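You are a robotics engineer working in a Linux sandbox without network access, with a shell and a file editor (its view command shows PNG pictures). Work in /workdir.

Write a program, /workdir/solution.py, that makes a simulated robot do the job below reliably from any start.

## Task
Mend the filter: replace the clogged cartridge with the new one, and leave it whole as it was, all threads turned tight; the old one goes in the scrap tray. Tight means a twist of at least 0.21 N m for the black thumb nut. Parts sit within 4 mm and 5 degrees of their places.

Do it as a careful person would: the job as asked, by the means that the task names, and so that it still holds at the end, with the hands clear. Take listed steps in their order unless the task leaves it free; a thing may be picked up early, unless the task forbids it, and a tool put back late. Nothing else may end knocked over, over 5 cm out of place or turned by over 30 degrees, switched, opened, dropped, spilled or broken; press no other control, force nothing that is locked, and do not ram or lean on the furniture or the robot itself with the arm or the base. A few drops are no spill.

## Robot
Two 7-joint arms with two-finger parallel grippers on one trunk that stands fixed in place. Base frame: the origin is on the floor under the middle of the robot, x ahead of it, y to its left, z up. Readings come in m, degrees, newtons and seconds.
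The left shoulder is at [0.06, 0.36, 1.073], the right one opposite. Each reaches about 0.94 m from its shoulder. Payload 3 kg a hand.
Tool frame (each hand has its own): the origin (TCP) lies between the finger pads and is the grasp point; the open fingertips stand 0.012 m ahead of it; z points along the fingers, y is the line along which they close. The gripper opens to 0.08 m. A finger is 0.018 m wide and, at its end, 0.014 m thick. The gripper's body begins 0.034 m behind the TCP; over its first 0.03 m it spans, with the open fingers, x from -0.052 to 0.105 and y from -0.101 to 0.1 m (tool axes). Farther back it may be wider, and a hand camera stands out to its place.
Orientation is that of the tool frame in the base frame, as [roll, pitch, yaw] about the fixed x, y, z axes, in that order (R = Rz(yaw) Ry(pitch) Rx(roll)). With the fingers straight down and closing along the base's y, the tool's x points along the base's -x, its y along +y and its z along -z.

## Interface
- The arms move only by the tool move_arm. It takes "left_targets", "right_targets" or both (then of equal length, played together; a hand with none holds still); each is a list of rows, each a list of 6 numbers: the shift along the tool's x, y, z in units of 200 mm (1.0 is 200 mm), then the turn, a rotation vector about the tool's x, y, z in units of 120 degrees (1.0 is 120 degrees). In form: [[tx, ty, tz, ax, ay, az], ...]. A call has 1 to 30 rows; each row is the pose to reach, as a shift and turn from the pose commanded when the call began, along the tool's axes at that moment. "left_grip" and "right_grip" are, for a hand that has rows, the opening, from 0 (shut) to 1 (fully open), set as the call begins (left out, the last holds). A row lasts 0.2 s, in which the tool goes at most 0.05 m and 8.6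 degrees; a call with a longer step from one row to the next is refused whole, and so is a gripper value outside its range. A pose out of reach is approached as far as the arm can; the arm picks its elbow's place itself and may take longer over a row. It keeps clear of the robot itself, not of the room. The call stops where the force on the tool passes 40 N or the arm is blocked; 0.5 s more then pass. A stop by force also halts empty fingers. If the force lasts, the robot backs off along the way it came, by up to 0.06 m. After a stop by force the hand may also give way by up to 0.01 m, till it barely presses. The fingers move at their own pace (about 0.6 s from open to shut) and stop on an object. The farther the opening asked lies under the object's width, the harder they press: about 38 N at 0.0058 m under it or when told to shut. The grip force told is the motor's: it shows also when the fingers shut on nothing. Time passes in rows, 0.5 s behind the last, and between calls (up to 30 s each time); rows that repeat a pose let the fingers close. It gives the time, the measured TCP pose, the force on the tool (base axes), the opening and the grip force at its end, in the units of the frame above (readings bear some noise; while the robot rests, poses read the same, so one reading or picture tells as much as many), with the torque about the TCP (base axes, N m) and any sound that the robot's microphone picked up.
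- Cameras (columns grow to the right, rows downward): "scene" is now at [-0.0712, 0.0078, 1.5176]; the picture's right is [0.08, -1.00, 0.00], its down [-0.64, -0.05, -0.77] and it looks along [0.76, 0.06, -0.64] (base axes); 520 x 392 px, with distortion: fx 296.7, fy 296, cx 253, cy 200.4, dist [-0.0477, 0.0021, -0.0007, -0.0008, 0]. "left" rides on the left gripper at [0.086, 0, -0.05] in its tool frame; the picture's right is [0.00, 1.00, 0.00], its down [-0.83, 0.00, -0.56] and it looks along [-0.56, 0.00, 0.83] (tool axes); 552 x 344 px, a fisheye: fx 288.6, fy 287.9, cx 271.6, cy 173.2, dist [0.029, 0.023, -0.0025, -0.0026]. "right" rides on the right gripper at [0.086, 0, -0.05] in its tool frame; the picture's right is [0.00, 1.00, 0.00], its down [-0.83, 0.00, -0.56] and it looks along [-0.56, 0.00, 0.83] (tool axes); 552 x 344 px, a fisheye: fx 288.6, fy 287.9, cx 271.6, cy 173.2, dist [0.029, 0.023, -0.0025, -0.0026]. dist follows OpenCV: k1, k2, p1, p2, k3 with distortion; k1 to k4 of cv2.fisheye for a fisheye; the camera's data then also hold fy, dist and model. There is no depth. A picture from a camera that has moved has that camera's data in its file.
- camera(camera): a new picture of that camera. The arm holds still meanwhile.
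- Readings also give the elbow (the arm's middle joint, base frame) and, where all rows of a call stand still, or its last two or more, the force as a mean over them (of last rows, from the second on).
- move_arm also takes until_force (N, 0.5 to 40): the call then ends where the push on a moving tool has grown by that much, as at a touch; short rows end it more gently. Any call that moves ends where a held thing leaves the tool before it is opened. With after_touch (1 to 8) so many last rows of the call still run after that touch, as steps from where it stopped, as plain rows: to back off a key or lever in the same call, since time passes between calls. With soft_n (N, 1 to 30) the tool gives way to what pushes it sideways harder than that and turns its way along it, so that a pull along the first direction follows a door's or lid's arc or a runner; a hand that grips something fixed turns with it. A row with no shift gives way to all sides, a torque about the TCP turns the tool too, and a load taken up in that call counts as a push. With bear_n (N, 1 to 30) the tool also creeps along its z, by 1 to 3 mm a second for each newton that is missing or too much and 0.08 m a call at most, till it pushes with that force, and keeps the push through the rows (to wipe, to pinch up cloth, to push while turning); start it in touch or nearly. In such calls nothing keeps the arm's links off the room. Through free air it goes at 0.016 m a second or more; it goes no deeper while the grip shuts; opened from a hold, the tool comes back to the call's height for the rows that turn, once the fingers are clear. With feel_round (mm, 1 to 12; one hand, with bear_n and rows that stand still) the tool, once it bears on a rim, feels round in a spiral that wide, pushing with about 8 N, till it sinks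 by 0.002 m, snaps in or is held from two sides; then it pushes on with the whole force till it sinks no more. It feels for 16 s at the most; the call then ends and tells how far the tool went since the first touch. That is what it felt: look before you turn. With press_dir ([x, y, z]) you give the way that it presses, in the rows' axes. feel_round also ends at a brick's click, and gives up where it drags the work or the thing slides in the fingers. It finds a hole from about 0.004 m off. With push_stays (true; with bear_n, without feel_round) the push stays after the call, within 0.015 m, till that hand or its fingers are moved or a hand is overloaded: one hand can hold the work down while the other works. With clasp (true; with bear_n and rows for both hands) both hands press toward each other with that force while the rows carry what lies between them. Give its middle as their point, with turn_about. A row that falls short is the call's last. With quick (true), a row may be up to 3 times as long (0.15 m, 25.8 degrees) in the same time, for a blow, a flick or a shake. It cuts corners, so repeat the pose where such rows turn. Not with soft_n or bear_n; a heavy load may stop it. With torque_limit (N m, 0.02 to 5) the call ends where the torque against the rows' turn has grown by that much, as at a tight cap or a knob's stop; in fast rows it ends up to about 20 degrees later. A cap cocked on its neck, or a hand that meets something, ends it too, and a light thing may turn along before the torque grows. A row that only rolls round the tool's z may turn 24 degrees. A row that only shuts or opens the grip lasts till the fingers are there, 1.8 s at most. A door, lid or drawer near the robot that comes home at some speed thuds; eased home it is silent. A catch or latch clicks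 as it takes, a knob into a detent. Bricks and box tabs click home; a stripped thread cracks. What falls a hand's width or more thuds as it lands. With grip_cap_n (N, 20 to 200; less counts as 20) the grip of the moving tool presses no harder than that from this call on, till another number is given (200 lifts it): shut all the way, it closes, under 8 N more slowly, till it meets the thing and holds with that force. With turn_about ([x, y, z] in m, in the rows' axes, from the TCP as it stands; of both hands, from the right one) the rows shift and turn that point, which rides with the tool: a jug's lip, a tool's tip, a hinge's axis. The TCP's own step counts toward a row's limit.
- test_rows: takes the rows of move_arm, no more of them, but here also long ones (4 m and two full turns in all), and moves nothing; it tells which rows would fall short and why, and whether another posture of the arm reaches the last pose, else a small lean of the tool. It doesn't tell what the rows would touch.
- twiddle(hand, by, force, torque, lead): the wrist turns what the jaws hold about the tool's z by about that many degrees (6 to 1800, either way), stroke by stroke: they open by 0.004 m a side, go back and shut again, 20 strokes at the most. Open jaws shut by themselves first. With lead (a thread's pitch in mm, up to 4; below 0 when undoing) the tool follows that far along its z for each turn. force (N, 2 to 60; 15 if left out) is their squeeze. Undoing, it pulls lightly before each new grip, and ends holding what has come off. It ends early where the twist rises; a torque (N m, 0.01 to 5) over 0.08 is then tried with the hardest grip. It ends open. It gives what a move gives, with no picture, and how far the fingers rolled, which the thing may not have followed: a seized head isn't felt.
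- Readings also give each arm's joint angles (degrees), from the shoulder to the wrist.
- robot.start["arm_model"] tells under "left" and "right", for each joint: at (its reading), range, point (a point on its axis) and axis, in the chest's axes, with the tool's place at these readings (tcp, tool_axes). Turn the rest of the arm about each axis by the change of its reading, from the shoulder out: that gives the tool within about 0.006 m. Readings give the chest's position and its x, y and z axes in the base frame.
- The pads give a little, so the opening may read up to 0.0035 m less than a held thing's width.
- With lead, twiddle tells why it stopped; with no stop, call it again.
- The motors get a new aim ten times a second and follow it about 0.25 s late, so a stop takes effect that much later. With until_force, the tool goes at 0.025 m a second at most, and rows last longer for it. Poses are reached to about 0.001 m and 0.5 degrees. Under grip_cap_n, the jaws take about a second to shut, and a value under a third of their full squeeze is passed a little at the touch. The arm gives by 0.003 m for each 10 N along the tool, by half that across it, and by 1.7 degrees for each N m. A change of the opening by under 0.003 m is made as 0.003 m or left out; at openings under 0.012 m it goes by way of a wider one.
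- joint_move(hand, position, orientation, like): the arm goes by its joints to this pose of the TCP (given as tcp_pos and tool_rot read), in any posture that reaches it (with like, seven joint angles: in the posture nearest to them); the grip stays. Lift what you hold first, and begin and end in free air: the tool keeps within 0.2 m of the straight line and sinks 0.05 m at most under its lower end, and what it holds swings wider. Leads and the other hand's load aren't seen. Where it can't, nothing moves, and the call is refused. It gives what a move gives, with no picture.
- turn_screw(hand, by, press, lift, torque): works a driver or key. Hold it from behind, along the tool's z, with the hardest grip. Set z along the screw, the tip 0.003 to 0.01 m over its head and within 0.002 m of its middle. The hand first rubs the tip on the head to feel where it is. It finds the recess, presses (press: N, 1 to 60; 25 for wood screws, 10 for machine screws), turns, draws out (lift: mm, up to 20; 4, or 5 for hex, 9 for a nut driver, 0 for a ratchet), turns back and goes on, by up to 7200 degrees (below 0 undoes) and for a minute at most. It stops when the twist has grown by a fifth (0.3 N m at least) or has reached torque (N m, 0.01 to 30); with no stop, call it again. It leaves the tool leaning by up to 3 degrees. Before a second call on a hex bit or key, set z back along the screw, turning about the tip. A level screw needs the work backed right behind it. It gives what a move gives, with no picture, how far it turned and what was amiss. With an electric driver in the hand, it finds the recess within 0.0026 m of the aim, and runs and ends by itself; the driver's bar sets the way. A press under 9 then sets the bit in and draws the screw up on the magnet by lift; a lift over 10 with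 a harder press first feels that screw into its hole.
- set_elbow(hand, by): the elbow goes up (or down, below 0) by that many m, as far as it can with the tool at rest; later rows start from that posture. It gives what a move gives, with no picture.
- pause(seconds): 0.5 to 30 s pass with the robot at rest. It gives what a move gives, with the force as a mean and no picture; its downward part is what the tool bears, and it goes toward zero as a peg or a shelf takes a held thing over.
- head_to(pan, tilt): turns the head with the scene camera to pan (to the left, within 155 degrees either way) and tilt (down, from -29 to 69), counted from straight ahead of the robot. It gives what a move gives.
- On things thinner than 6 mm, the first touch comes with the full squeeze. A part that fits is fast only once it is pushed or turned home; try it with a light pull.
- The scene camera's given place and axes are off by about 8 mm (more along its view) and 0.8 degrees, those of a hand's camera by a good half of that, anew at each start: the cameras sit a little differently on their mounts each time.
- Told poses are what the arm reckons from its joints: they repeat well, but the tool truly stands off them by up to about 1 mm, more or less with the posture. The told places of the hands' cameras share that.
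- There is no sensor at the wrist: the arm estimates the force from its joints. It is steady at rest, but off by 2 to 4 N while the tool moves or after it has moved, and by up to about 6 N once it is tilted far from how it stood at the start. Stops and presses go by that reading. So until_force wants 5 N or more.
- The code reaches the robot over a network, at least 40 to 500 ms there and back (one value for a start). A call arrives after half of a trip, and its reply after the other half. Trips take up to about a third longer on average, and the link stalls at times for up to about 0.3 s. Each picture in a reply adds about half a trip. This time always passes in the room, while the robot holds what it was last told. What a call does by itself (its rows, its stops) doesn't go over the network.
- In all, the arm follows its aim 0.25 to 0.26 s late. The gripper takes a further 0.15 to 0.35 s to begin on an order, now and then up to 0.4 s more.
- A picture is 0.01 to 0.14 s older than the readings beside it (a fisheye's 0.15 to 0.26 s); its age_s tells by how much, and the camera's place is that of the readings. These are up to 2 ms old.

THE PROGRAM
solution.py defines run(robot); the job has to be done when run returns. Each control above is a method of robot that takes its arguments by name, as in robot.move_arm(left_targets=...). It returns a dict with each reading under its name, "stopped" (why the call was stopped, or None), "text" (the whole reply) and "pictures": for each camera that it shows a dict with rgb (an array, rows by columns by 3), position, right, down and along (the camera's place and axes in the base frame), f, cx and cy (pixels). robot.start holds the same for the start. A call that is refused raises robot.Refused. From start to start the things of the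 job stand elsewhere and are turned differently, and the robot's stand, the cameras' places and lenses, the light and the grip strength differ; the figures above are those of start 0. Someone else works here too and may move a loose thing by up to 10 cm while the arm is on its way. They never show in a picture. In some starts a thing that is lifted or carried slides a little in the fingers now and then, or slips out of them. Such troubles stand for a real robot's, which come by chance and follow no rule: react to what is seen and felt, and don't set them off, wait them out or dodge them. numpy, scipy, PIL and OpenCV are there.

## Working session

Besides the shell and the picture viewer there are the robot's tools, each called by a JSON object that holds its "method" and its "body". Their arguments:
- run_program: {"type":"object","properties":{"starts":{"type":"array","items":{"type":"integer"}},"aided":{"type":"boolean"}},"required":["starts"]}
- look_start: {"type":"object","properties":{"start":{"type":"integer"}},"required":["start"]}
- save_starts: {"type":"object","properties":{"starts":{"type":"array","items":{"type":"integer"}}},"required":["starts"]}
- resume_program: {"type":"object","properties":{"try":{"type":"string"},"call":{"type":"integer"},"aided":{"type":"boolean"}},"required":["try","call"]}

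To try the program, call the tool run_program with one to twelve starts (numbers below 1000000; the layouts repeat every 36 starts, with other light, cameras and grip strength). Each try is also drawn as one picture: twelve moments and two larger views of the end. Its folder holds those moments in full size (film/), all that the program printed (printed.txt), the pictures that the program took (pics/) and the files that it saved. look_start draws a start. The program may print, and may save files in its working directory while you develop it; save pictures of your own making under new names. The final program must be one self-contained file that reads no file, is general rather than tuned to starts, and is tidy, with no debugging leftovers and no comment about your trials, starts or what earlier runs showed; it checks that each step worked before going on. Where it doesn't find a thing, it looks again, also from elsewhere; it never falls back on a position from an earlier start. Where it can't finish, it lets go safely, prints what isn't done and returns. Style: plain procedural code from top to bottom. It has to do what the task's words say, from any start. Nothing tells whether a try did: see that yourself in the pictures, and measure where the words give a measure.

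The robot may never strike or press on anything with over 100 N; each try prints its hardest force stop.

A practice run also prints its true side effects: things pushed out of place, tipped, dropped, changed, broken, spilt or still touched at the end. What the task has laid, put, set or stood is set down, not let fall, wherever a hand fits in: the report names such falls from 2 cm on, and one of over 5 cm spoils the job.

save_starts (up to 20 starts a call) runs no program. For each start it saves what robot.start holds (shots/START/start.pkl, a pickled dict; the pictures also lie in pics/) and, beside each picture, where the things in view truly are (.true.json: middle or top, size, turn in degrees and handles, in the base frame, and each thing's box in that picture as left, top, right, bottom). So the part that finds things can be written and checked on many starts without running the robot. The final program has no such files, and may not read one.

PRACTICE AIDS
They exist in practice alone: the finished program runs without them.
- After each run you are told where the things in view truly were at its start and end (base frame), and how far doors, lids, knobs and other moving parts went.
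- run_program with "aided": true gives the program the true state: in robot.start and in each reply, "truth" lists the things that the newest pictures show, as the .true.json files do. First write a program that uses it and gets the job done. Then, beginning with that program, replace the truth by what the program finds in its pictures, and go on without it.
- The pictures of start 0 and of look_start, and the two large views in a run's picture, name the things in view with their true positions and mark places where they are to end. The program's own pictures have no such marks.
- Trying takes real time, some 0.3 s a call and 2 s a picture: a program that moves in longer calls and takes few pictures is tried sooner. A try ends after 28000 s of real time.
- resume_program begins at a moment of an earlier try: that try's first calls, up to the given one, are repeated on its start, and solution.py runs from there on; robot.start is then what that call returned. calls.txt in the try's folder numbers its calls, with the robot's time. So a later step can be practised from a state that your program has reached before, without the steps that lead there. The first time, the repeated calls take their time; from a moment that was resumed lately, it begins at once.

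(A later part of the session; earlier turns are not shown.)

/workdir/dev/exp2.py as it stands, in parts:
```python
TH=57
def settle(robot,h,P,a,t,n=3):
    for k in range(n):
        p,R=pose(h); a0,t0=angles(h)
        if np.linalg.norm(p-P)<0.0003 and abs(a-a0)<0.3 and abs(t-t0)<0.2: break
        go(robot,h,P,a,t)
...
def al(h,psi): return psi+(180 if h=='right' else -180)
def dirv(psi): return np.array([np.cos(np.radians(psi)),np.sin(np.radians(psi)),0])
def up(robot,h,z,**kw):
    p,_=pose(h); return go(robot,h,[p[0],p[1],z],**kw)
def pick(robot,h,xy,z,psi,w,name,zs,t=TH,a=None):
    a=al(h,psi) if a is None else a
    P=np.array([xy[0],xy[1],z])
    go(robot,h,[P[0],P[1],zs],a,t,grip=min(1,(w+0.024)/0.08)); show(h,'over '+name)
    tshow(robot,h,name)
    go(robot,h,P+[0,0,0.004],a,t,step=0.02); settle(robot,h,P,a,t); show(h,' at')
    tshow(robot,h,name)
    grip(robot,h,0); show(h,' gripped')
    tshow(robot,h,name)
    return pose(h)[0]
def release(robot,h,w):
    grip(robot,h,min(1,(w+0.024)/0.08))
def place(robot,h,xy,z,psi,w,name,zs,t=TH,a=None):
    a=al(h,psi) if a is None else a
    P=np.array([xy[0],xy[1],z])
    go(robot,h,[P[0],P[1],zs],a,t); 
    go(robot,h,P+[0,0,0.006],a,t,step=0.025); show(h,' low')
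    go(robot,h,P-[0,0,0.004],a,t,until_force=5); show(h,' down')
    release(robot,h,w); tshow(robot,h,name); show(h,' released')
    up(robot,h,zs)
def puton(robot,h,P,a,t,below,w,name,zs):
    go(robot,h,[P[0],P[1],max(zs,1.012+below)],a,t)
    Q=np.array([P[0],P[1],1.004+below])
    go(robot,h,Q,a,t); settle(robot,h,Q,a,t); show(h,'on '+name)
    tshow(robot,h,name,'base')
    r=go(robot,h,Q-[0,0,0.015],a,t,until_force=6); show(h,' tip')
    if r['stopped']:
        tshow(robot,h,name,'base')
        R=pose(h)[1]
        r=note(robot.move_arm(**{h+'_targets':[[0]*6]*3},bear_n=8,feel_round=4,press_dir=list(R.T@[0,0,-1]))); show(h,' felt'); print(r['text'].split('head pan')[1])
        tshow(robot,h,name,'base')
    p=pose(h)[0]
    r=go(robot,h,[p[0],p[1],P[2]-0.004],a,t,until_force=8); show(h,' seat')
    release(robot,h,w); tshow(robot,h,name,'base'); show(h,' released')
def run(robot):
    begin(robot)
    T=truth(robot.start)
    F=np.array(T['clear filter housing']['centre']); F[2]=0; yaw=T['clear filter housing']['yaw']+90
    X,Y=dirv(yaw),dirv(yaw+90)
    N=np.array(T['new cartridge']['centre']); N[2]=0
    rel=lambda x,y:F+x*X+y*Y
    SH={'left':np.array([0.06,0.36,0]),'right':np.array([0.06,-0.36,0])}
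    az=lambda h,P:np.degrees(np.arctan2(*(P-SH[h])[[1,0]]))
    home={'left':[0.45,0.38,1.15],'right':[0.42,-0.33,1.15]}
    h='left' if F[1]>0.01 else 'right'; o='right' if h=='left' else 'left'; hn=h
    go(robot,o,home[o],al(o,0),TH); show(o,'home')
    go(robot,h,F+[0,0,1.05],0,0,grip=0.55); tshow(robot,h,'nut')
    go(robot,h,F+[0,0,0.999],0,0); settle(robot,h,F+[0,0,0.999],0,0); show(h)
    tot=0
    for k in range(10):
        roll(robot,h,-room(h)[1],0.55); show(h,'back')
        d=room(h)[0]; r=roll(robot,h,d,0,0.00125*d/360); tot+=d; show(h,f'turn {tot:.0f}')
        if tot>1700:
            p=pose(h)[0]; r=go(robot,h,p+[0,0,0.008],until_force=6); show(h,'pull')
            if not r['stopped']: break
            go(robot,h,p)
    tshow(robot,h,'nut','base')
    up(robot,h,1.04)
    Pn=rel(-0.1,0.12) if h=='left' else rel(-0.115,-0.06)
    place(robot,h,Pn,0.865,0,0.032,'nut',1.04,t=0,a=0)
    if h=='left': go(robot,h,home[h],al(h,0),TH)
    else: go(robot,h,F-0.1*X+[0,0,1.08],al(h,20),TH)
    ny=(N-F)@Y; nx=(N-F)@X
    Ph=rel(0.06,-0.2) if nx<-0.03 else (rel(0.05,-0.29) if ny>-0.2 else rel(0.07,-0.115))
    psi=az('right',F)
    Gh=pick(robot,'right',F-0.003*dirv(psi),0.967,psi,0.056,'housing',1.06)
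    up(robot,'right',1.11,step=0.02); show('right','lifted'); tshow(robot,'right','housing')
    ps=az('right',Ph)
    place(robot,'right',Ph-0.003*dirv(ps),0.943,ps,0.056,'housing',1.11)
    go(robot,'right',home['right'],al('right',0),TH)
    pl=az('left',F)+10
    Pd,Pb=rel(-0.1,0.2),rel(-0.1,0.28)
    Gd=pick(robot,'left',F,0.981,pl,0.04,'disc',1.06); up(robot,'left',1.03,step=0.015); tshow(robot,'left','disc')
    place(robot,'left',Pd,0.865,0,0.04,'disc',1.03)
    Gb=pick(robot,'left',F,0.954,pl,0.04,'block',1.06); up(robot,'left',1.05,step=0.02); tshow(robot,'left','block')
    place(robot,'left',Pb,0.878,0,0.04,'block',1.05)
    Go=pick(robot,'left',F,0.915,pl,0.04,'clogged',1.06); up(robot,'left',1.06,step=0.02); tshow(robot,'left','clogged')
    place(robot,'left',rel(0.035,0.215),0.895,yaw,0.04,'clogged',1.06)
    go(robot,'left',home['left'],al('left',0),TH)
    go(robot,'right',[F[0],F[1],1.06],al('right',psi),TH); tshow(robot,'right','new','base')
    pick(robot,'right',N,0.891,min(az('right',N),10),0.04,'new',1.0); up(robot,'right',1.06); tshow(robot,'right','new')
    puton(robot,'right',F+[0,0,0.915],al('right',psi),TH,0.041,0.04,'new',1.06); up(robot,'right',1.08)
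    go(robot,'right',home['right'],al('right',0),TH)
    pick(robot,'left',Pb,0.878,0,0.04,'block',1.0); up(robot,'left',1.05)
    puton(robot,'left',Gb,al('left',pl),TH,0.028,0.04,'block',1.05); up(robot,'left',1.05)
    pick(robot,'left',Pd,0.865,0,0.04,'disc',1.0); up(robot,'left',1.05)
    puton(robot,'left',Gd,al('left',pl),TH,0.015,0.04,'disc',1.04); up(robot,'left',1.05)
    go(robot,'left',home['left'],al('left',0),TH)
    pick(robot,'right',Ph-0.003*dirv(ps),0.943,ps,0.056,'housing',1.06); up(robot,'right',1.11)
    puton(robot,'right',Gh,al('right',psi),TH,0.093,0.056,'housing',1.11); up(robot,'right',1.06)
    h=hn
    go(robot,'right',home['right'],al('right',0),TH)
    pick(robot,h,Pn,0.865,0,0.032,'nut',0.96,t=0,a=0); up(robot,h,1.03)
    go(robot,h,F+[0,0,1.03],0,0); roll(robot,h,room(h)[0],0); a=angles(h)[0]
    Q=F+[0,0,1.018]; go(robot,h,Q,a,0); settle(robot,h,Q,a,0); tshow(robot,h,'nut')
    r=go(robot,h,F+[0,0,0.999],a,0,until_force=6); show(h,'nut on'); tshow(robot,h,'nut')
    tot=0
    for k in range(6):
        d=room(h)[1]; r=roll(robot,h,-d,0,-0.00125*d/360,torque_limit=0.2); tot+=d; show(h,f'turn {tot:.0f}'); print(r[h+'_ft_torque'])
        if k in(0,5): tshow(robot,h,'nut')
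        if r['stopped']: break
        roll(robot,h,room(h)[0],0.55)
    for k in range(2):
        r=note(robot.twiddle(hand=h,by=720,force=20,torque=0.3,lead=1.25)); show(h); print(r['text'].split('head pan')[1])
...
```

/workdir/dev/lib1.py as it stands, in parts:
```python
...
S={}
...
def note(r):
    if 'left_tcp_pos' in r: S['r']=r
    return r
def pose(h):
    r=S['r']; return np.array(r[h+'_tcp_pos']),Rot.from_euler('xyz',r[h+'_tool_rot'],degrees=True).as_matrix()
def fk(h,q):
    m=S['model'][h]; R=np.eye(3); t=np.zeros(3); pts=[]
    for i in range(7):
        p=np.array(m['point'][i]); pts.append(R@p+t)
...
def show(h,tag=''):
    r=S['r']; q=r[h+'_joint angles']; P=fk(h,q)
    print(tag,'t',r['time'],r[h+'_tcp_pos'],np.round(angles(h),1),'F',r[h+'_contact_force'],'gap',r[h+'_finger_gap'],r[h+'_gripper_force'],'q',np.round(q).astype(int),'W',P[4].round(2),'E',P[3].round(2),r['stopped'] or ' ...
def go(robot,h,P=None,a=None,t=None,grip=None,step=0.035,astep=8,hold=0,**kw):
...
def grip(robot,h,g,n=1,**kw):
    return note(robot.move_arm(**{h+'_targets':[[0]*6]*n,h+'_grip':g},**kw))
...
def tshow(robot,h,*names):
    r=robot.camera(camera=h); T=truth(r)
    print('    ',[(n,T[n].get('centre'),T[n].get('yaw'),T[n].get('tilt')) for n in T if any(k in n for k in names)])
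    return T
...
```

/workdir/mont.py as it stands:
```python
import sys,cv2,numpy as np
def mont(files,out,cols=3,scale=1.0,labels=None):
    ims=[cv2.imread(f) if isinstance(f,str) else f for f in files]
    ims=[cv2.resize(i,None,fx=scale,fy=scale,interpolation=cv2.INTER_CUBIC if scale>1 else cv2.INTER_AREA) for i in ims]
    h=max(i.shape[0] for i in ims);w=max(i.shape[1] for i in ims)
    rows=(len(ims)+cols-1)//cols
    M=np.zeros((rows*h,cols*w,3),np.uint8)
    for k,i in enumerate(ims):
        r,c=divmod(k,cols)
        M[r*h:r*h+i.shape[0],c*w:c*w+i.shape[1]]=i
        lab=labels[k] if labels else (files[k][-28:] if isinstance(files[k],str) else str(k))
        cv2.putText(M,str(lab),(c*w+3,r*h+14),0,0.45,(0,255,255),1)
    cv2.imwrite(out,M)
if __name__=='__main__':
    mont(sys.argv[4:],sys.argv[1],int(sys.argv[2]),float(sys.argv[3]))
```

```bash
cd /workdir; cat > flt.sh <<'E'
sed 's/stopped in row \([0-9]*\) (\(left\|right\) hand): /STOP\1 /; s/the force on the tool changed by as much as was asked.*//; s/black //g; s/water filter //; s/clear filter //; s/\[ */[/g; s/  */ /g'
E
for s in 9 7; do echo == $s; cat runs/007_start$s/printed.txt | sh flt.sh | grep -A1 'lifted\|gripped\|^on \| tip\|felt\| seat' | grep -v '^--' | sed 's/ q \[.*E \[[^]]*\]//; s/, (.base.*//' | cut -c1-120 | awk '{printf "%s", $0; if ($0 ~ /^ \[/) printf "\n"}' | cut -c1-220| grep -v gripped; done; grep -n "" runs/007_start2/calls.txt | sed -n '183,196p' | tr '\n' ' '; ls runs/007_start2/pics | grep png | tr '\n' ' '
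```

```text
== 9
lifted t 108.1 [0.7631, 0.0971, 1.1093] [213. 56.7] F [1.0, 0.6, -1.5] gap 0.057 35.6  [('housing', [0.766, 0.098, 1.071], -90.0, 0)]
on new t 200.4 [0.7664, 0.0997, 1.0448] [213.3 57.1] F [0.5, 1.1, -1.6] gap 0.0414 35.1  [('new cartridge', [0.767, 0.099, 1.03], 121.0, 0)
 tip t 201.8 [0.7659, 0.0999, 1.0381] [213.3 57. ] F [0.3, 0.0, -1.6] gap 0.0414 34.3 STOP1  [('new cartridge', [0.767, 0.1, 1.023], 121.0, 0)
 felt t 214.5 [0.7656, 0.0999, 0.9584] [213.4 57.1] F [0.4, 0.8, -0.6] gap 0.0414 34.8 , tilt: [4.8, 37.2] seat t 217.2 [0.7655, 0.0996, 0.9147] [213. 56.9] F [0.8, 1.7, 6.2] gap 0.0414 34.9  [('new cartridge', [0.766, 0
on block t 240.0 [0.7655, 0.1005, 1.0316] [-190.4 56.9] F [1.9, 1.1, 0.8] gap 0.0405 34.8  [('carbon block', [0.765, 0.101, 1.024], -89.0, 0)
 tip t 241.3 [0.7654, 0.101, 1.0171] [-190.3 57.1] F [1.7, -0.2, 0.4] gap 0.0405 35.1  seat t 245.0 [0.7656, 0.1004, 0.9541] [-190.4 57. ] F [1.6, 1.2, 0.4] gap 0.0405 35.1 STOP2  [('carbon block', [0.766, 0.101, 0.946],
on disc t 262.8 [0.7663, 0.1005, 1.0194] [-190. 56.8] F [1.4, 1.5, 0.1] gap 0.0402 35.1  [('blue sealing disc', [0.766, 0.101, 1.01], -89.0, 0)
 tip t 264.2 [0.7659, 0.0994, 1.004] [-190.5 56.8] F [1.3, 1.4, 0.0] gap 0.0402 35.2  seat t 266.1 [0.766, 0.0992, 0.9812] [-190.5 57.3] F [0.2, 1.3, 1.9] gap 0.0402 35.2 STOP1  [('blue sealing disc', [0.766, 0.1, 0.972]
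on housing t 290.3 [0.7637, 0.0978, 1.0971] [213.3 57.1] F [-0.5, 1.5, -0.6] gap 0.057 35.0  [('housing', [0.767, 0.099, 1.059], -90.0, 0)
 tip t 291.6 [0.7632, 0.0986, 1.0819] [212.9 57.1] F [-0.3, 0.9, -1.1] gap 0.057 34.8  seat t 296.9 [0.7624, 0.0989, 0.9673] [212.9 56.8] F [1.5, 1.6, 5.2] gap 0.057 35.1  [('housing', [0.765, 0.1, 0.929], -91.0, 0)
== 7
lifted t 111.5 [0.714, -0.0509, 1.1093] [205. 56.9] F [-1.9, -0.4, -3.8] gap 0.0577 35.0  [('housing', [0.717, -0.05, 1.071], -90.0, 0)]
on new t 216.6 [0.7162, -0.0504, 1.0452] [205.5 56.8] F [-1.4, -0.4, -3.3] gap 0.0403 35.1  [('new cartridge', [0.716, -0.051, 1.029], -113.0, 0)
 tip t 218.3 [0.7157, -0.05, 1.0302] [205.5 57. ] F [-1.4, -0.6, -2.9] gap 0.0403 34.5  seat t 224.0 [0.7164, -0.0496, 0.9159] [204.9 57. ] F [-2.7, 0.1, 0.2] gap 0.0403 35.0 STOP4  [('new cartridge', [0.716, -0.05, 0.9]
on block t 248.6 [0.7158, -0.05, 1.0317] [-201.9 57.1] F [1.7, -3.1, -0.8] gap 0.04 34.8  [('carbon block', [0.717, -0.05, 1.024], -91.0, 0)
 tip t 250.2 [0.7156, -0.0494, 1.0253] [-202. 57.1] F [2.8, -2.8, 0.7] gap 0.04 34.9 STOP1  [('carbon block', [0.717, -0.049, 1.018], -91.0, 0)
 felt t 272.7 [0.7136, -0.0494, 0.9535] [-202.3 57.7] F [2.7, -4.7, 9.6] gap 0.04 34.6 , tilt: [2.4, 39.8] seat t 273.9 [0.7138, -0.0493, 0.9535] [-201.9 57.6] F [1.9, -4.5, 13.2] gap 0.04 34.6  [('carbon block', [0.716,
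on disc t 296.7 [0.7165, -0.0498, 1.0178] [-201.9 57. ] F [2.3, -2.6, -0.4] gap 0.0396 34.7  [('blue sealing disc', [0.718, -0.05, 1.009], -91.0, 0)
 tip t 298.3 [0.7159, -0.0503, 1.0129] [-202. 57.] F [3.2, -2.6, 0.1] gap 0.0396 35.3 STOP1  [('blue sealing disc', [0.717, -0.05, 1.004], -91.0, 0)
 felt t 306.1 [0.714, -0.05, 0.9811] [-201.7 57.6] F [2.8, -2.5, 0.6] gap 0.0396 35.0 STOP3 it sank and bears again, or , tilt: [2.4, 39.8] seat t 307.7 [0.7141, -0.0497, 0.981] [-202.1 57.4] F [2.9, -1.2, 1.6] gap 0.039
on housing t 334.6 [0.7126, -0.0514, 1.0966] [205.4 57. ] F [-1.2, -0.1, -3.3] gap 0.0577 34.5  [('housing', [0.715, -0.05, 1.059], -90.0, 0)
 tip t 336.2 [0.7129, -0.0514, 1.0824] [205.2 56.8] F [-1.3, 0.0, -1.8] gap 0.0577 35.5  seat t 341.6 [0.7139, -0.051, 0.9669] [205.3 57. ] F [-1.9, -0.6, 4.7] gap 0.0577 35.1  [('housing', [0.717, -0.05, 0.929], -90.0, 
183:183 282.8 s camera 184:184 284.8 s move_arm 185:185 284.9 s camera 186:186 286.6 s move_arm 187:187 289.4 s move_arm 188:188 291.0 s move_arm 189:189 291.9 s move_arm 190:190 292.7 s move_arm 191:191 293.6 s move_arm 192:192 293.8 s camera 193:193 295.1 s move_arm 194:194 299.1 s move_arm 195:195 300.5 s move_arm 196:196 300.7 s camera 000_left.png 000_right.png 000_scene.png 005_right.png 041_right.png 050_right.png 056_right.png 062_right.png 064_right.png 067_right.png 073_right.png 078_left.png 083_left.png 085_left.png 088_left.png 093_left.png 097_left.png 102_left.png 105_left.png 107_left.png 113_left.png 116_left.png 122_left.png 124_left.png 126_left.png 132_left.png 137_right.png 139_right.png 144_right.png 147_right.png 149_right.png 155_right.png 160_right.png 164_left.png 170_left.png 172_left.png 180_left.png 184_left.png 187_left.png 193_left.png 195_left.png 200_left.png 205_left.png 209_right.png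 214_right.png 217_right.png 224_right.png 229_right.png 234_right.png 239_right.png 241_right.png 
```

View /workdir/runs/007_start2/film.png

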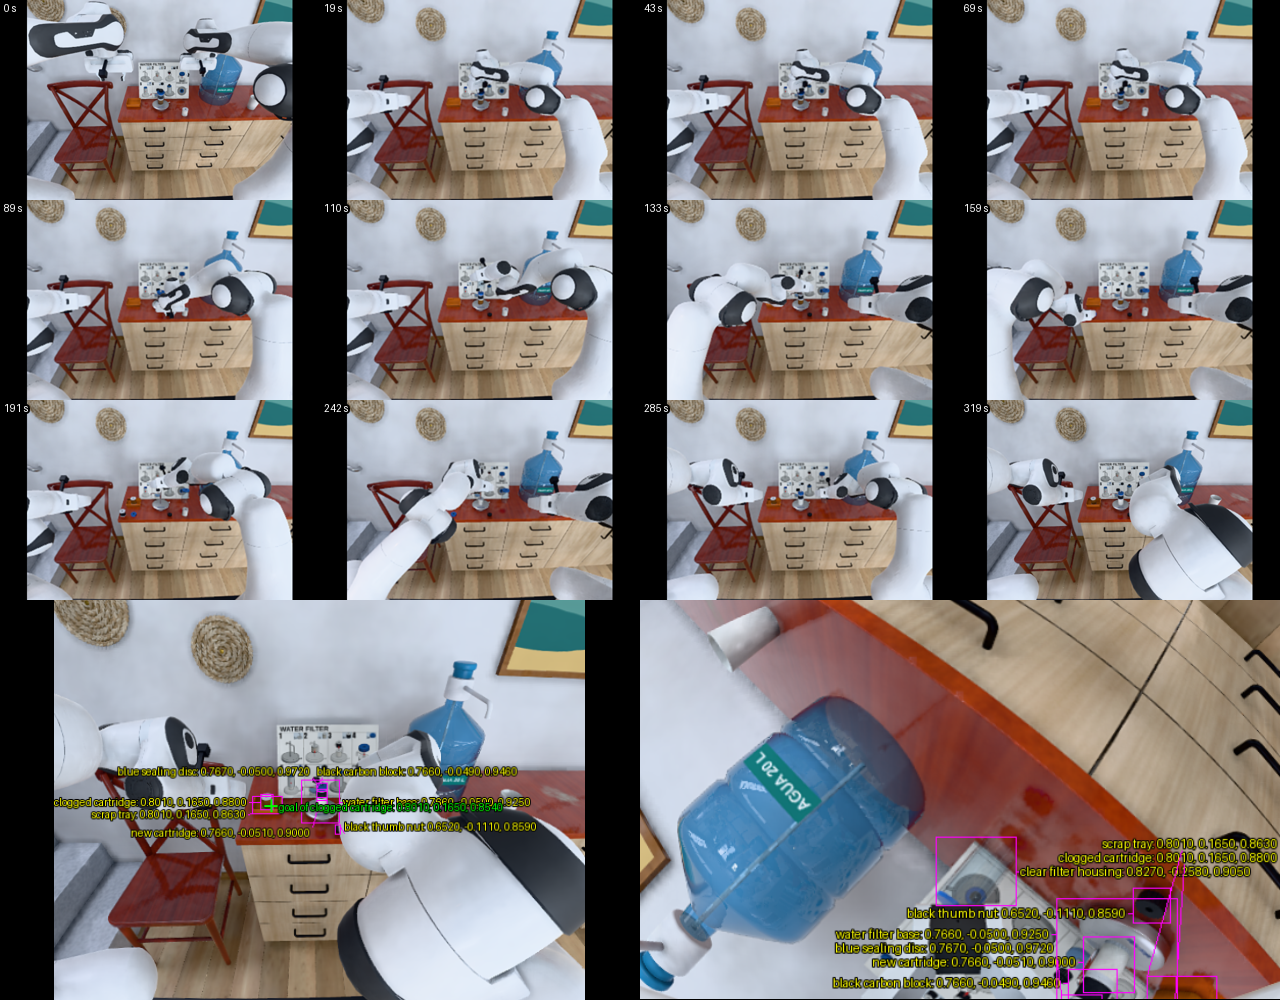

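```bash
cd /workdir; D=runs/007_start2/pics; python3 mont.py m1.png 4 0.9 $(for n in 056_right 062_right 064_right 067_right 073_right 078_left 085_left 088_left 097_left 105_left 116_left 124_left 137_right 139_right 149_right 155_right 160_right 164_left 184_left 209_right ; do echo $D/$n.png; done)
```

```text
(no output)
```

View /workdir/m1.png

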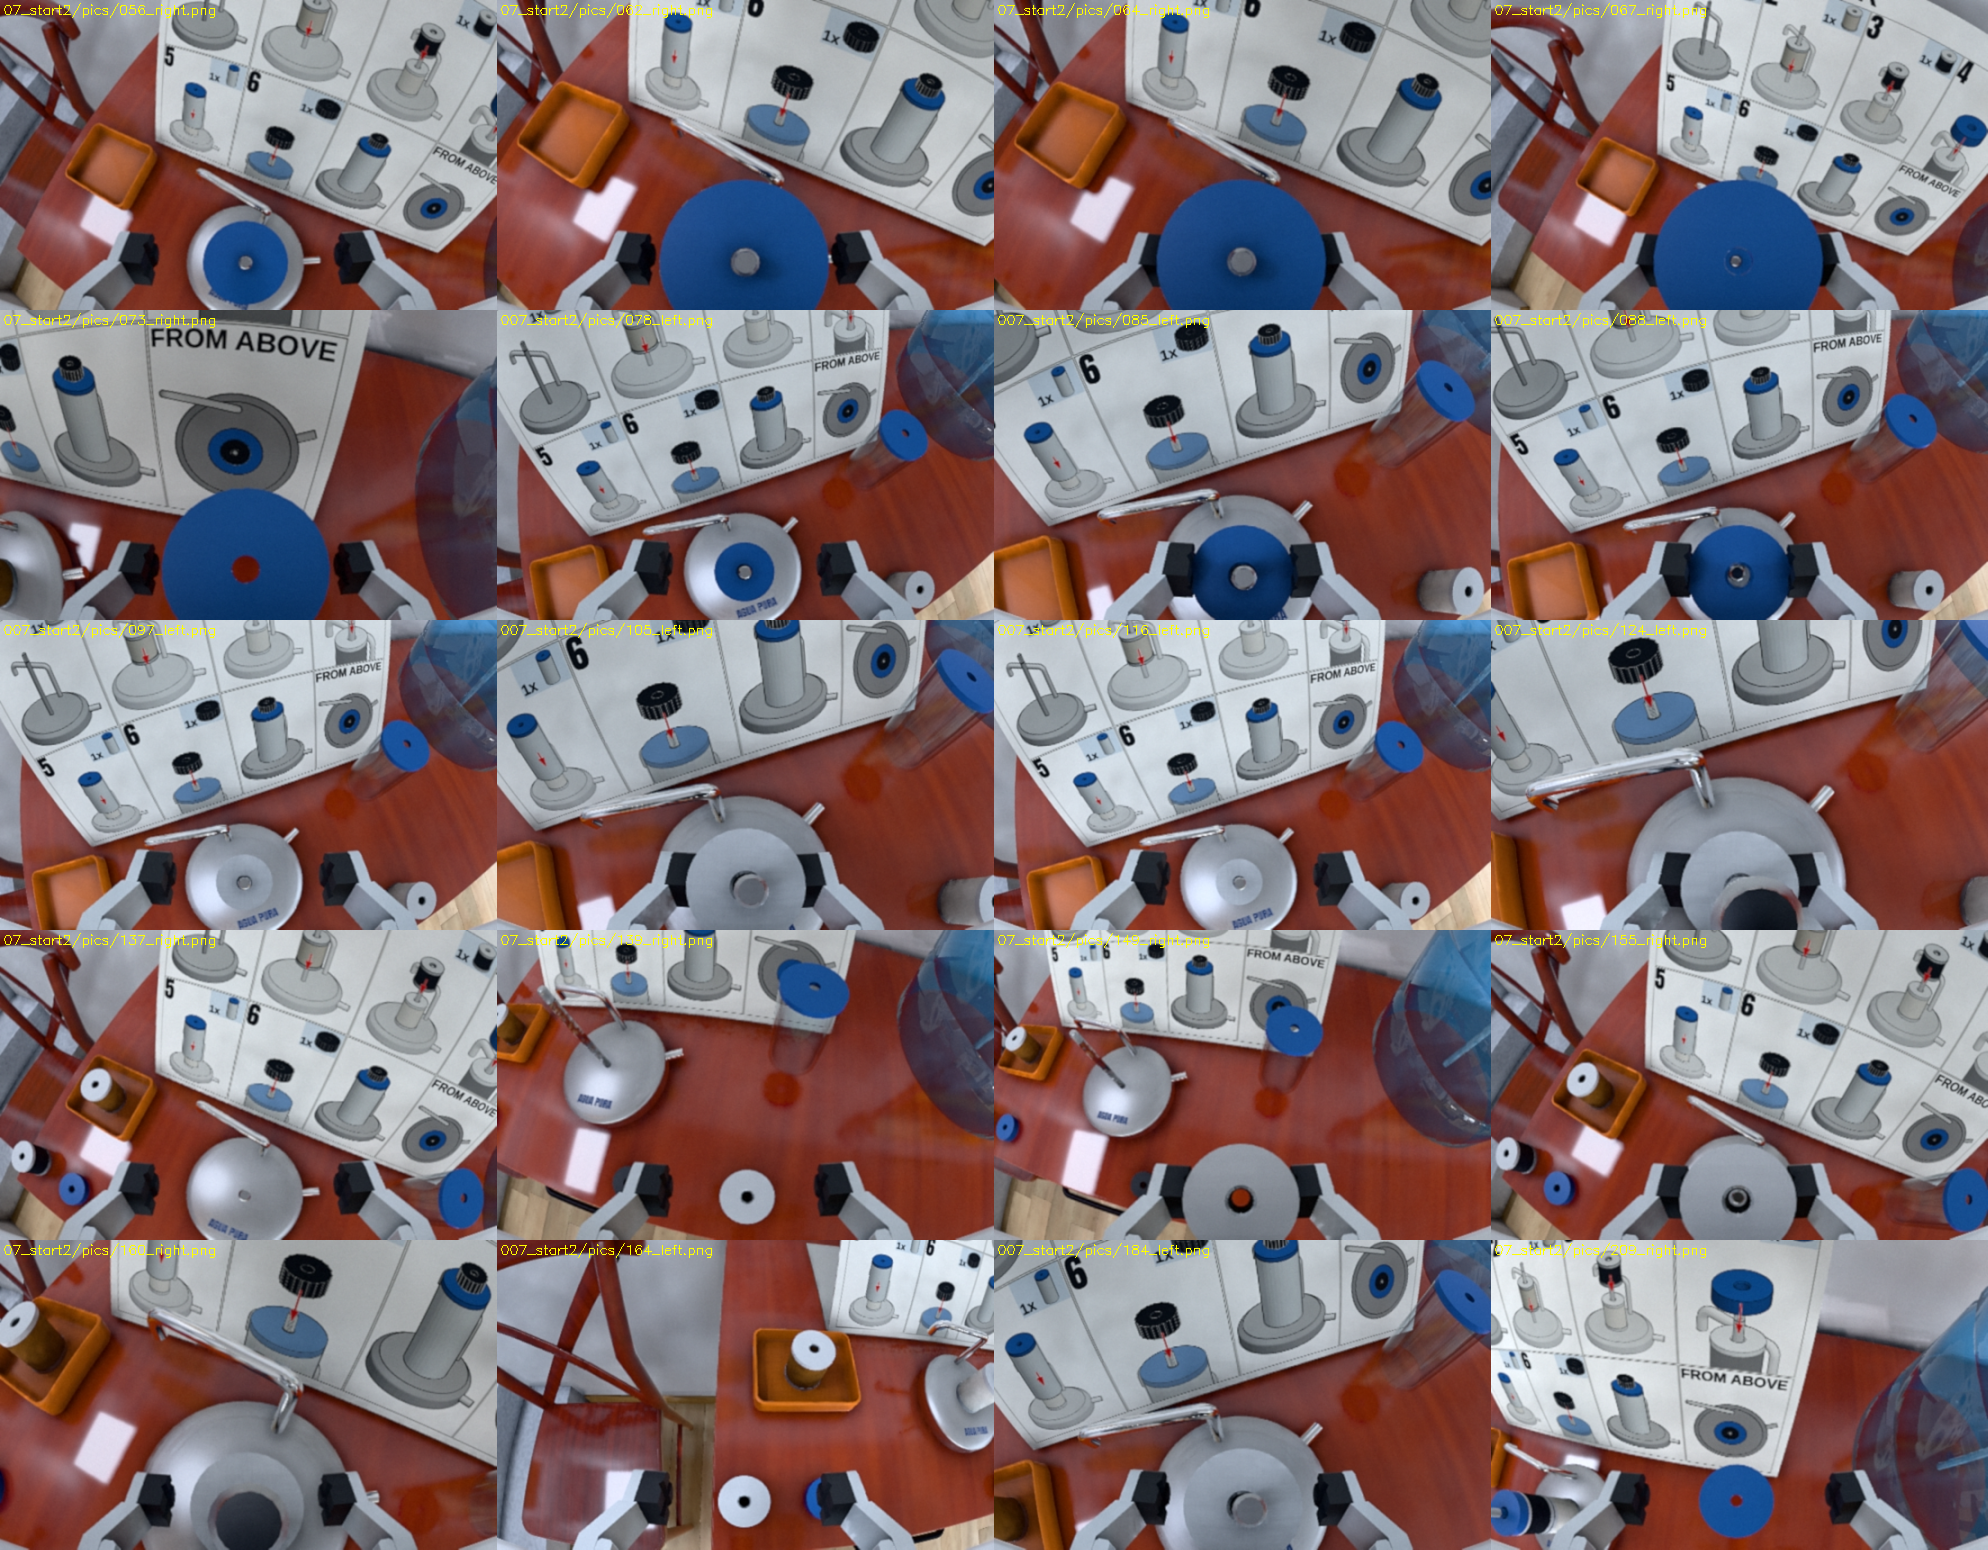

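```bash
cd /workdir; python3 - <<'E'
s=open('dev/lib1.py').read()
s=s.replace("""    if 'left_tcp_pos' in r: S['r']=r
""","""    if 'left_tcp_pos' in r:
        S['r']=r
        x=r['text'].split('head pan')[1].split('\\n')[1:]
        x=[l for l in x if l and 'changed by as much' not in l and not l.startswith('truth')]
        if x: print('!!',r['time'],x)
""")
open('dev/lib1.py','w').write(s)
s=open('dev/exp2.py').read()
s=s.replace("""    tshow(robot,h,name)
    go(robot,h,P+[0,0,0.004],a,t,step=0.02); settle(robot,h,P,a,t); show(h,' at')
    tshow(robot,h,name)
    grip(robot,h,0); show(h,' gripped')
    tshow(robot,h,name)
    return pose(h)[0]
""","""    for k in range(4):
        c=where(robot,h,name)
        off=-0.003*dirv(psi) if name=='housing' else 0*P
        if np.linalg.norm((c+off-P)[:2])>0.003:
            print('!! MOVED',name,P,c); P[:2]=(c+off)[:2]; go(robot,h,[P[0],P[1],zs],a,t); continue
        go(robot,h,P+[0,0,0.004],a,t,step=0.02); settle(robot,h,P,a,t,1); show(h,' at')
        c=where(robot,h,name)
        if np.linalg.norm((c+off-P)[:2])>0.003:
            print('!! MOVED late',name,P,c); up(robot,h,zs); continue
        grip(robot,h,0); show(h,' gripped')
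        G=pose(h)[0]; S['rel']=c-G
        r=up(robot,h,{'housing':1.11,'nut':1.03,'disc':1.03}.get(name,1.06),step=0.015); show(h,' lifted')
        if held(robot,h,name,True): return G
        grip(robot,h,min(1,(w+0.024)/0.08)); up(robot,h,zs)
    raise SystemExit
def where(robot,h,name):
    for c in (h,'scene'):
        T=tshow(robot,c,name)
        for n in T:
            if name in n and 'centre' in T[n]:
                if T[n]['tilt']>20: print('!! TIPPED',T[n]); up(robot,h,1.15,grip=1); robot.camera(camera=h); robot.camera(camera='scene'); raise Stop
                return np.array(T[n]['centre'])
    print('!! NOT SEEN',name); raise Stop
class Stop(Exception): pass
def held(robot,h,name,again=False):
    if S['r']['stopped'] or S['r'][h+'_finger_gap']<0.02: note(robot.pause(seconds=1))
    c=where(robot,h,name); d=c-pose(h)[0]-S['rel']
    if np.linalg.norm(d)>0.0028: print('!! SLID',name,d.round(4),'gap',S['r'][h+'_finger_gap'],pose(h)[0])
    if S['r'][h+'_finger_gap']>0.02: S['rel']=c-pose(h)[0]; return True
    print('!! LOST',name,c)
    if again: return False
    raise Stop
""")
s=s.replace("""    go(robot,h,[P[0],P[1],zs],a,t); 
""","""    go(robot,h,[P[0],P[1],zs],a,t); held(robot,h,name)
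""")
s=s.replace("""    release(robot,h,w); tshow(robot,h,name); show(h,' released')
""","""    held(robot,h,name); release(robot,h,w); show(h,' released')
""")
s=s.replace("""    tshow(robot,h,name,'base')
    r=go(robot,h,Q-[0,0,0.015]""","""    held(robot,h,name)
    r=go(robot,h,Q-[0,0,0.015]""")
s=s.replace("P-[0,0,0.004],a,t,until_force=5)","P-[0,0,0.004],a,t,until_force=6)")
s=s.replace("def run(robot):\n","def run(robot):\n    try: job(robot)\n    except Stop: print('stopped')\ndef job(robot):\n")
s=s.replace("    up(robot,h,1.04)\n","    up(robot,h,1.04); S['rel']=np.array([0,0,-0.006]); held(robot,h,'nut')\n")
s=s.replace("rel(-0.1,0.12)","rel(-0.11,0.1)").replace("rel(-0.1,0.2),rel(-0.1,0.28)","rel(-0.09,0.18),rel(-0.09,0.26)")
for a in ["    up(robot,'right',1.11,step=0.02); show('right','lifted'); tshow(robot,'right','housing')\n"," up(robot,'left',1.03,step=0.015); tshow(robot,'left','disc')"," up(robot,'left',1.05,step=0.02); tshow(robot,'left','block')"," up(robot,'left',1.06,step=0.02); tshow(robot,'left','clogged')"," up(robot,'right',1.06); tshow(robot,'right','new')"]:
    assert a in s; s=s.replace(a,'')
s=s.replace("""    go(robot,'right',home['right'],al('right',0),TH)
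    pick(robot,h,Pn""","""    go(robot,'right',home['right'],al('right',0),TH)
    note(robot.joint_move(hand=h,position=[0.5,0.3 if h=='left' else -0.25,1.12],orientation=[180,0,180],like=[10,-10,5,115,0,75,15])); show(h,'reset')
    pick(robot,h,Pn""")
s=s.replace("    place(robot,'left',rel(0.035,0.215)","    place(robot,'left',where(robot,'left','tray')")
s=s.replace("a,0); tshow(robot,h,'nut')\n    r=go","a,0); held(robot,h,'nut')\n    r=go")
s=s.replace("home={'left':[0.45,0.38,1.15],'right':[0.42,-0.33,1.15]}","home={'left':[0.58,0.36,1.1],'right':[0.55,-0.3,1.1]}")
open('dev/exp2.py','w').write(s)
E
cat dev/lib1.py dev/exp2.py > solution.py
```

```text
(no output)
```

{"method": "run_program", "body": {"starts": [0,3,4,5,6,8,10,11,12,14,16,17], "aided": true}}

```text
start 0: the program ran to its end; ended at 180 s after 104 calls; force stops 1, the hardest at 40 N; side effects: filter old was dropped, not set down; picture: runs/008_start0/film.png
truly, at the start (base frame, m): new cartridge middle [0.807, -0.16, 0.876], turned -47.0 degrees; black carbon block middle [0.754, -0.024, 0.946], turned -45.0 degrees; blue sealing disc middle [0.754, -0.024, 0.972], turned -45.0 degrees; clear filter housing middle [0.754, -0.024, 0.929], turned -45.0 degrees; black thumb nut middle [0.754, -0.024, 0.993], turned -45.0 degrees; clogged cartridge middle [0.754, -0.024, 0.9], turned -45.0 degrees; filter scrap top [0.627, 0.153, 0.854], turned -45.0 degrees; scrap tray middle [0.627, 0.153, 0.863], turned -45.0 degrees; water filter base middle [0.754, -0.024, 0.925], turned -45.0 degrees
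truly, at the end (base frame, m): new cartridge middle [0.807, -0.16, 0.876], turned -47.0 degrees; black carbon block middle [0.506, 0.096, 0.87], turned -27.0 degrees; blue sealing disc middle [0.564, 0.04, 0.856], turned -26.0 degrees; clear filter housing middle [0.941, -0.124, 0.905], turned -61.0 degrees; black thumb nut middle [0.715, -0.149, 0.859], turned -107.0 degrees; clogged cartridge middle [0.621, 0.129, 0.874], turned -7.0 degrees; filter scrap top [0.618, 0.145, 0.854], turned -50.0 degrees; scrap tray middle [0.618, 0.145, 0.863], turned -50.0 degrees; water filter base middle [0.753, -0.024, 0.925], turned -46.0 degrees; water filter leaflet middle [0.93, 0.097, 0.983], turned -48.0 degrees
truly, parts that move: top beach drawer slides from 0 (shut) to 290 (open) mm: 0 at the start, 0 to 0 on the way, 0 at the end; second beach drawer slides from 0 (shut) to 290 (open) mm: 0 at the start, 0 to 0 on the way, 0 at the end; top table linen drawer slides from 0 (shut) to 290 (open) mm: 0 at the start, 0 to 0 on the way, 0 at the end; water bottle pump slides from 0 (shut) to 22 (open) mm: -0 at the start, -0 to -0 on the way, -0 at the end
.61 0.12 1.15] E [0.26 0.24 1.3 ] 
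     [('black carbon block', [0.754, -0.023, 1.053], -45.0, 0)]
     [('black carbon block', [0.506, 0.097, 1.043], -27.0, 1)]
 low t 158.6 [0.5066, 0.0961, 0.8845] [-180.1   56.9] F [0.4, 1.2, -1.7] gap 0.0409 37.7 q [  74   14  -39  141 -127   30  -19] W [0.38 0.13 1.07] E [0.15 0.24 1.36] 
 down t 159.9 [0.5067, 0.0957, 0.8773] [-180.1   57.1] F [-0.3, 1.6, -0.2] gap 0.0409 37.9 q [  74   16  -38  140 -128   31  -18] W [0.38 0.12 1.06] E [0.15 0.23 1.36] stopped in row 1 (left hand): the force on the tool changed by as much as was asked; the commanded pose now lies on the row's line, as far along as the tool got
     [('black carbon block', [0.506, 0.096, 0.87], -27.0, 0)]
 released t 163.1 [0.5067, 0.0957, 0.8773] [-180.1   57.1] F [-0.1, 1.4, -0.6] gap 0.0638 0.0 q [  74   16  -38  140 -128   31  -18] W [0.38 0.12 1.06] E [0.15 0.23 1.36] 
over clogged t 167.0 [0.753, -0.0242, 1.0601] [-198.8   57.1] F [-0.3, 0.2, 0.0] gap 0.0638 0.1 q [  40   32  -20   94  -64   -3 -105] W [0.6  0.12 1.15] E [0.26 0.23 1.3 ] 
     [('clogged cartridge', [0.754, -0.024, 0.9], -45.0, 0)]
!! 169.6 ['stops so far: 1, the hardest at 40 N', 'stopped in row 8 (left hand): the force on the tool passed its limit at 40 N (the readings are from after the stop); the commanded pose is now the measured one']
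!! 170.4 ['stops so far: 1, the hardest at 40 N']
 at t 170.4 [0.7529, -0.0239, 0.926] [-198.9   56.7] F [-2.6, -1.7, 23.6] gap 0.0638 0.0 q [ 64  61 -58  90 -53 -23 -86] W [0.62 0.11 1.05] E [0.25 0.12 1.19] 
     [('clogged cartridge', [0.754, -0.024, 0.9], -45.0, 0)]
!! 172.3 ['stops so far: 1, the hardest at 40 N']
 gripped t 172.3 [0.7527, -0.0238, 0.9257] [-198.9   56.4] F [-3.5, -1.3, 21.9] gap 0.041 38.0 q [ 64  61 -57  90 -54 -22 -86] W [0.62 0.11 1.05] E [0.25 0.12 1.19] 
!! 174.8 ['stops so far: 1, the hardest at 40 N']
 lifted t 174.8 [0.753, -0.0192, 1.0467] [-199.5   57. ] F [-2.2, -5.3, -3.5] gap 0.0407 36.0 q [ 36  34 -17  92 -74  -6 -94] W [0.62 0.13 1.15] E [0.27 0.24 1.29] 
     [('clogged cartridge', [0.754, -0.021, 1.02], -49.0, 5)]
     [('scrap tray', [0.627, 0.153, 0.863], -45.0, 0)]
!! 178.3 ['stops so far: 1, the hardest at 40 N']
     [('clogged cartridge', [0.637, 0.163, 1.038], 4.0, 30)]
!! TIPPED {'name': 'clogged cartridge', 'centre': [0.637, 0.163, 1.038], 'size': [0.042, 0.04, 0.052], 'yaw': 4.0, 'tilt': 30, 'foot_top_z': [1.001, 1.074]}
!! 179.7 ['heard: thud', 'stops so far: 1, the hardest at 40 N']
stopped

start 3: the program ran to its end; ended at 311 s after 178 calls; force stops 3, the hardest at 41 N; side effects: none; picture: runs/008_start3/film.png
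truly, at the start (base frame, m): new cartridge middle [0.74, -0.146, 0.876], turned -131.0 degrees; black carbon block middle [0.716, 0.0, 0.946], turned -90.0 degrees; blue sealing disc middle [0.716, 0.0, 0.972], turned -90.0 degrees; clear filter housing middle [0.716, 0.0, 0.929], turned -90.0 degrees; black thumb nut middle [0.716, 0.0, 0.993], turned -90.0 degrees; clogged cartridge middle [0.716, 0.0, 0.9], turned -90.0 degrees; filter scrap top [0.751, 0.215, 0.854], turned -90.0 degrees; scrap tray middle [0.751, 0.215, 0.863], turned -90.0 degrees; water filter base middle [0.716, 0.0, 0.925], turned -90.0 degrees
truly, at the end (base frame, m): new cartridge middle [0.716, 0.0, 0.9], turned -113.0 degrees; black carbon block middle [0.716, 0.0, 0.946], turned -89.0 degrees; blue sealing disc middle [0.716, 0.0, 0.972], turned -90.0 degrees; clear filter housing middle [0.669, -0.28, 0.879], turned -31.0 degrees; black thumb nut middle [0.601, -0.059, 0.859], turned -177.0 degrees; clogged cartridge middle [0.751, 0.215, 0.88], turned -71.0 degrees; filter scrap top [0.751, 0.215, 0.854], turned -90.0 degrees; water bottle with pump middle [0.798, -0.471, 1.09], turned -90.0 degrees; water bottle pump middle [0.837, -0.471, 1.365], slid to -0.0 (shut 0.0, open 0.022); scrap tray middle [0.751, 0.215, 0.863], turned -90.0 degrees; water filter base middle [0.716, 0.0, 0.925], turned -90.0 degrees; water filter leaflet middle [0.912, 0.021, 0.983], turned -90.0 degrees; top table linen drawer middle [0.729, -0.45, 0.704], slid to 0.0 (shut 0.0, open 0.29)
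truly, parts that move: top beach drawer slides from 0 (shut) to 290 (open) mm: 0 at the start, 0 to 0 on the way, 0 at the end; second beach drawer slides from 0 (shut) to 290 (open) mm: 0 at the start, 0 to 0 on the way, 0 at the end; top table linen drawer slides from 0 (shut) to 290 (open) mm: 0 at the start, 0 to 0 on the way, 0 at the end; water bottle pump slides from 0 (shut) to 22 (open) mm: -0 at the start, -0 to -0 on the way, -0 at the end
, 0)]
!! 288.0 ['stops so far: 2, the hardest at 41 N']
!! 290.2 ['stops so far: 2, the hardest at 41 N']
!! 291.3 ['stops so far: 2, the hardest at 41 N']
!! 292.3 ['stops so far: 2, the hardest at 41 N']
!! 293.4 ['stops so far: 2, the hardest at 41 N']
!! 294.5 ['stops so far: 2, the hardest at 41 N']
on disc t 294.5 [0.716, -0.0006, 1.0195] [-198.7   56.8] F [-0.3, -1.2, 1.2] gap 0.0394 32.1 q [  41   30  -21   94 -112   -2  -57] W [0.6  0.12 1.17] E [0.25 0.24 1.31] 
     [('blue sealing disc', [0.716, -0.001, 1.01], -90.0, 0)]
!! 296.4 ['stops so far: 2, the hardest at 41 N']
 tip t 296.4 [0.7153, 0.0007, 1.0031] [-198.9   57.3] F [0.0, -0.6, 1.9] gap 0.0394 31.9 q [  36   31  -14   93 -122    0  -49] W [0.6  0.11 1.16] E [0.26 0.24 1.3 ] 
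!! 298.7 ['stops so far: 2, the hardest at 41 N']
 seat t 298.7 [0.7158, -0.0, 0.9814] [-198.9   57.3] F [0.2, -0.7, 3.0] gap 0.0394 32.3 q [  33   32  -10   93 -128    2  -45] W [0.6  0.1  1.15] E [0.27 0.24 1.3 ] stopped in row 1 (left hand): the force on the tool changed by as much as was asked; the commanded pose now lies on the row's line, as far along as the tool got
!! 300.1 ['stops so far: 2, the hardest at 41 N']
     [('blue sealing disc', [0.716, 0.0, 0.972], -90.0, 0), ('water filter base', [0.716, 0.0, 0.925], -90.0, 0)]
 released t 300.1 [0.7158, -0.0, 0.9813] [-198.9   57.3] F [0.3, -0.7, 2.1] gap 0.0643 0.0 q [  33   32  -10   93 -128    2  -45] W [0.6  0.1  1.15] E [0.27 0.24 1.3 ] 
!! 301.9 ['stops so far: 2, the hardest at 41 N']
!! 305.9 ['stops so far: 2, the hardest at 41 N']
!! 308.3 ['stops so far: 3, the hardest at 41 N', 'stopped in row 7 (right hand): the force on the tool passed its limit at 40 N (the readings are from after the stop); the commanded pose is now the measured one']
over housing t 308.3 [0.7448, -0.2917, 1.0632] [185.2  56.8] F [-0.7, 1.3, 0.7] gap 0.08 0.1 q [  -3   19    4  100 -145   -6  -38] W [ 0.62 -0.36  1.23] E [ 0.24 -0.36  1.35] stopped in row 7 (right hand): the force on the tool passed its limit at 40 N (the readings are from after the stop); the commanded pose is now the measured one
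     [('clear filter housing', [0.669, -0.28, 0.879], -31.0, 90)]
!! TIPPED {'name': 'clear filter housing', 'centre': [0.669, -0.28, 0.879], 'size': [0.058, 0.057, 0.11], 'yaw': -31.0, 'tilt': 90, 'foot_top_z': [0.839, 0.919]}
!! 310.2 ['stops so far: 4, the hardest at 41 N', 'stopped in row 3 (right hand): the arm was blocked; the commanded pose is now the measured one']
stopped

start 4: the program ran to its end; ended at 446 s after 222 calls; force stops 0; side effects: none; picture: runs/008_start4/film.png
truly, at the start (base frame, m): new cartridge middle [0.639, -0.256, 0.876], turned 155.0 degrees; black carbon block middle [0.716, -0.05, 0.946], turned -90.0 degrees; blue sealing disc middle [0.716, -0.05, 0.972], turned -90.0 degrees; clear filter housing middle [0.716, -0.05, 0.929], turned -90.0 degrees; black thumb nut middle [0.716, -0.05, 0.993], turned -90.0 degrees; clogged cartridge middle [0.716, -0.05, 0.9], turned -90.0 degrees; filter scrap top [0.751, 0.165, 0.854], turned -90.0 degrees; scrap tray middle [0.751, 0.165, 0.863], turned -90.0 degrees; water bottle with pump middle [0.798, -0.52, 1.09], turned -90.0 degrees; water filter base middle [0.716, -0.05, 0.925], turned -90.0 degrees
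truly, at the end (base frame, m): new cartridge middle [0.716, -0.05, 0.9], turned 170.0 degrees; black carbon block middle [0.715, -0.05, 0.946], turned -92.0 degrees; blue sealing disc middle [0.716, -0.05, 0.972], turned -92.0 degrees; clear filter housing middle [0.717, -0.05, 0.929], turned -91.0 degrees; black thumb nut middle [0.716, -0.05, 0.996], turned 104.0 degrees; clogged cartridge middle [0.75, 0.165, 0.88], turned -69.0 degrees; filter scrap top [0.751, 0.165, 0.854], turned -90.0 degrees; water filter base middle [0.716, -0.05, 0.925], turned -90.0 degrees; water filter leaflet middle [0.921, -0.011, 0.983], turned -90.0 degrees; scrap tray middle [0.751, 0.165, 0.863], turned -90.0 degrees; top beach drawer middle [0.729, 0.0, 0.704], slid to 0.0 (shut 0.0, open 0.29)
truly, parts that move: top beach drawer slides from 0 (shut) to 290 (open) mm: 0 at the start, 0 to 0 on the way, 0 at the end; second beach drawer slides from 0 (shut) to 290 (open) mm: 0 at the start, 0 to 0 on the way, 0 at the end; top table linen drawer slides from 0 (shut) to 290 (open) mm: 0 at the start, 0 to 0 on the way, 0 at the end
[-1.5, 0.4, -0.5] gap 0.0309 38.0 q [ 14  25  10 117  -7  38  30] W [ 0.52 -0.15  1.07] E [ 0.26 -0.29  1.32] 
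 lifted t 327.5 [0.6008, -0.109, 1.0299] [-0.1  0. ] F [0.0, 0.6, -2.5] gap 0.0309 37.4 q [ 14  11  12 111  -3  58  27] W [ 0.52 -0.15  1.24] E [ 0.19 -0.31  1.37] 
     [('black thumb nut', [0.602, -0.109, 1.024], -173.0, 0)]
     [('black thumb nut', [0.715, -0.051, 1.012], 50.0, 1)]
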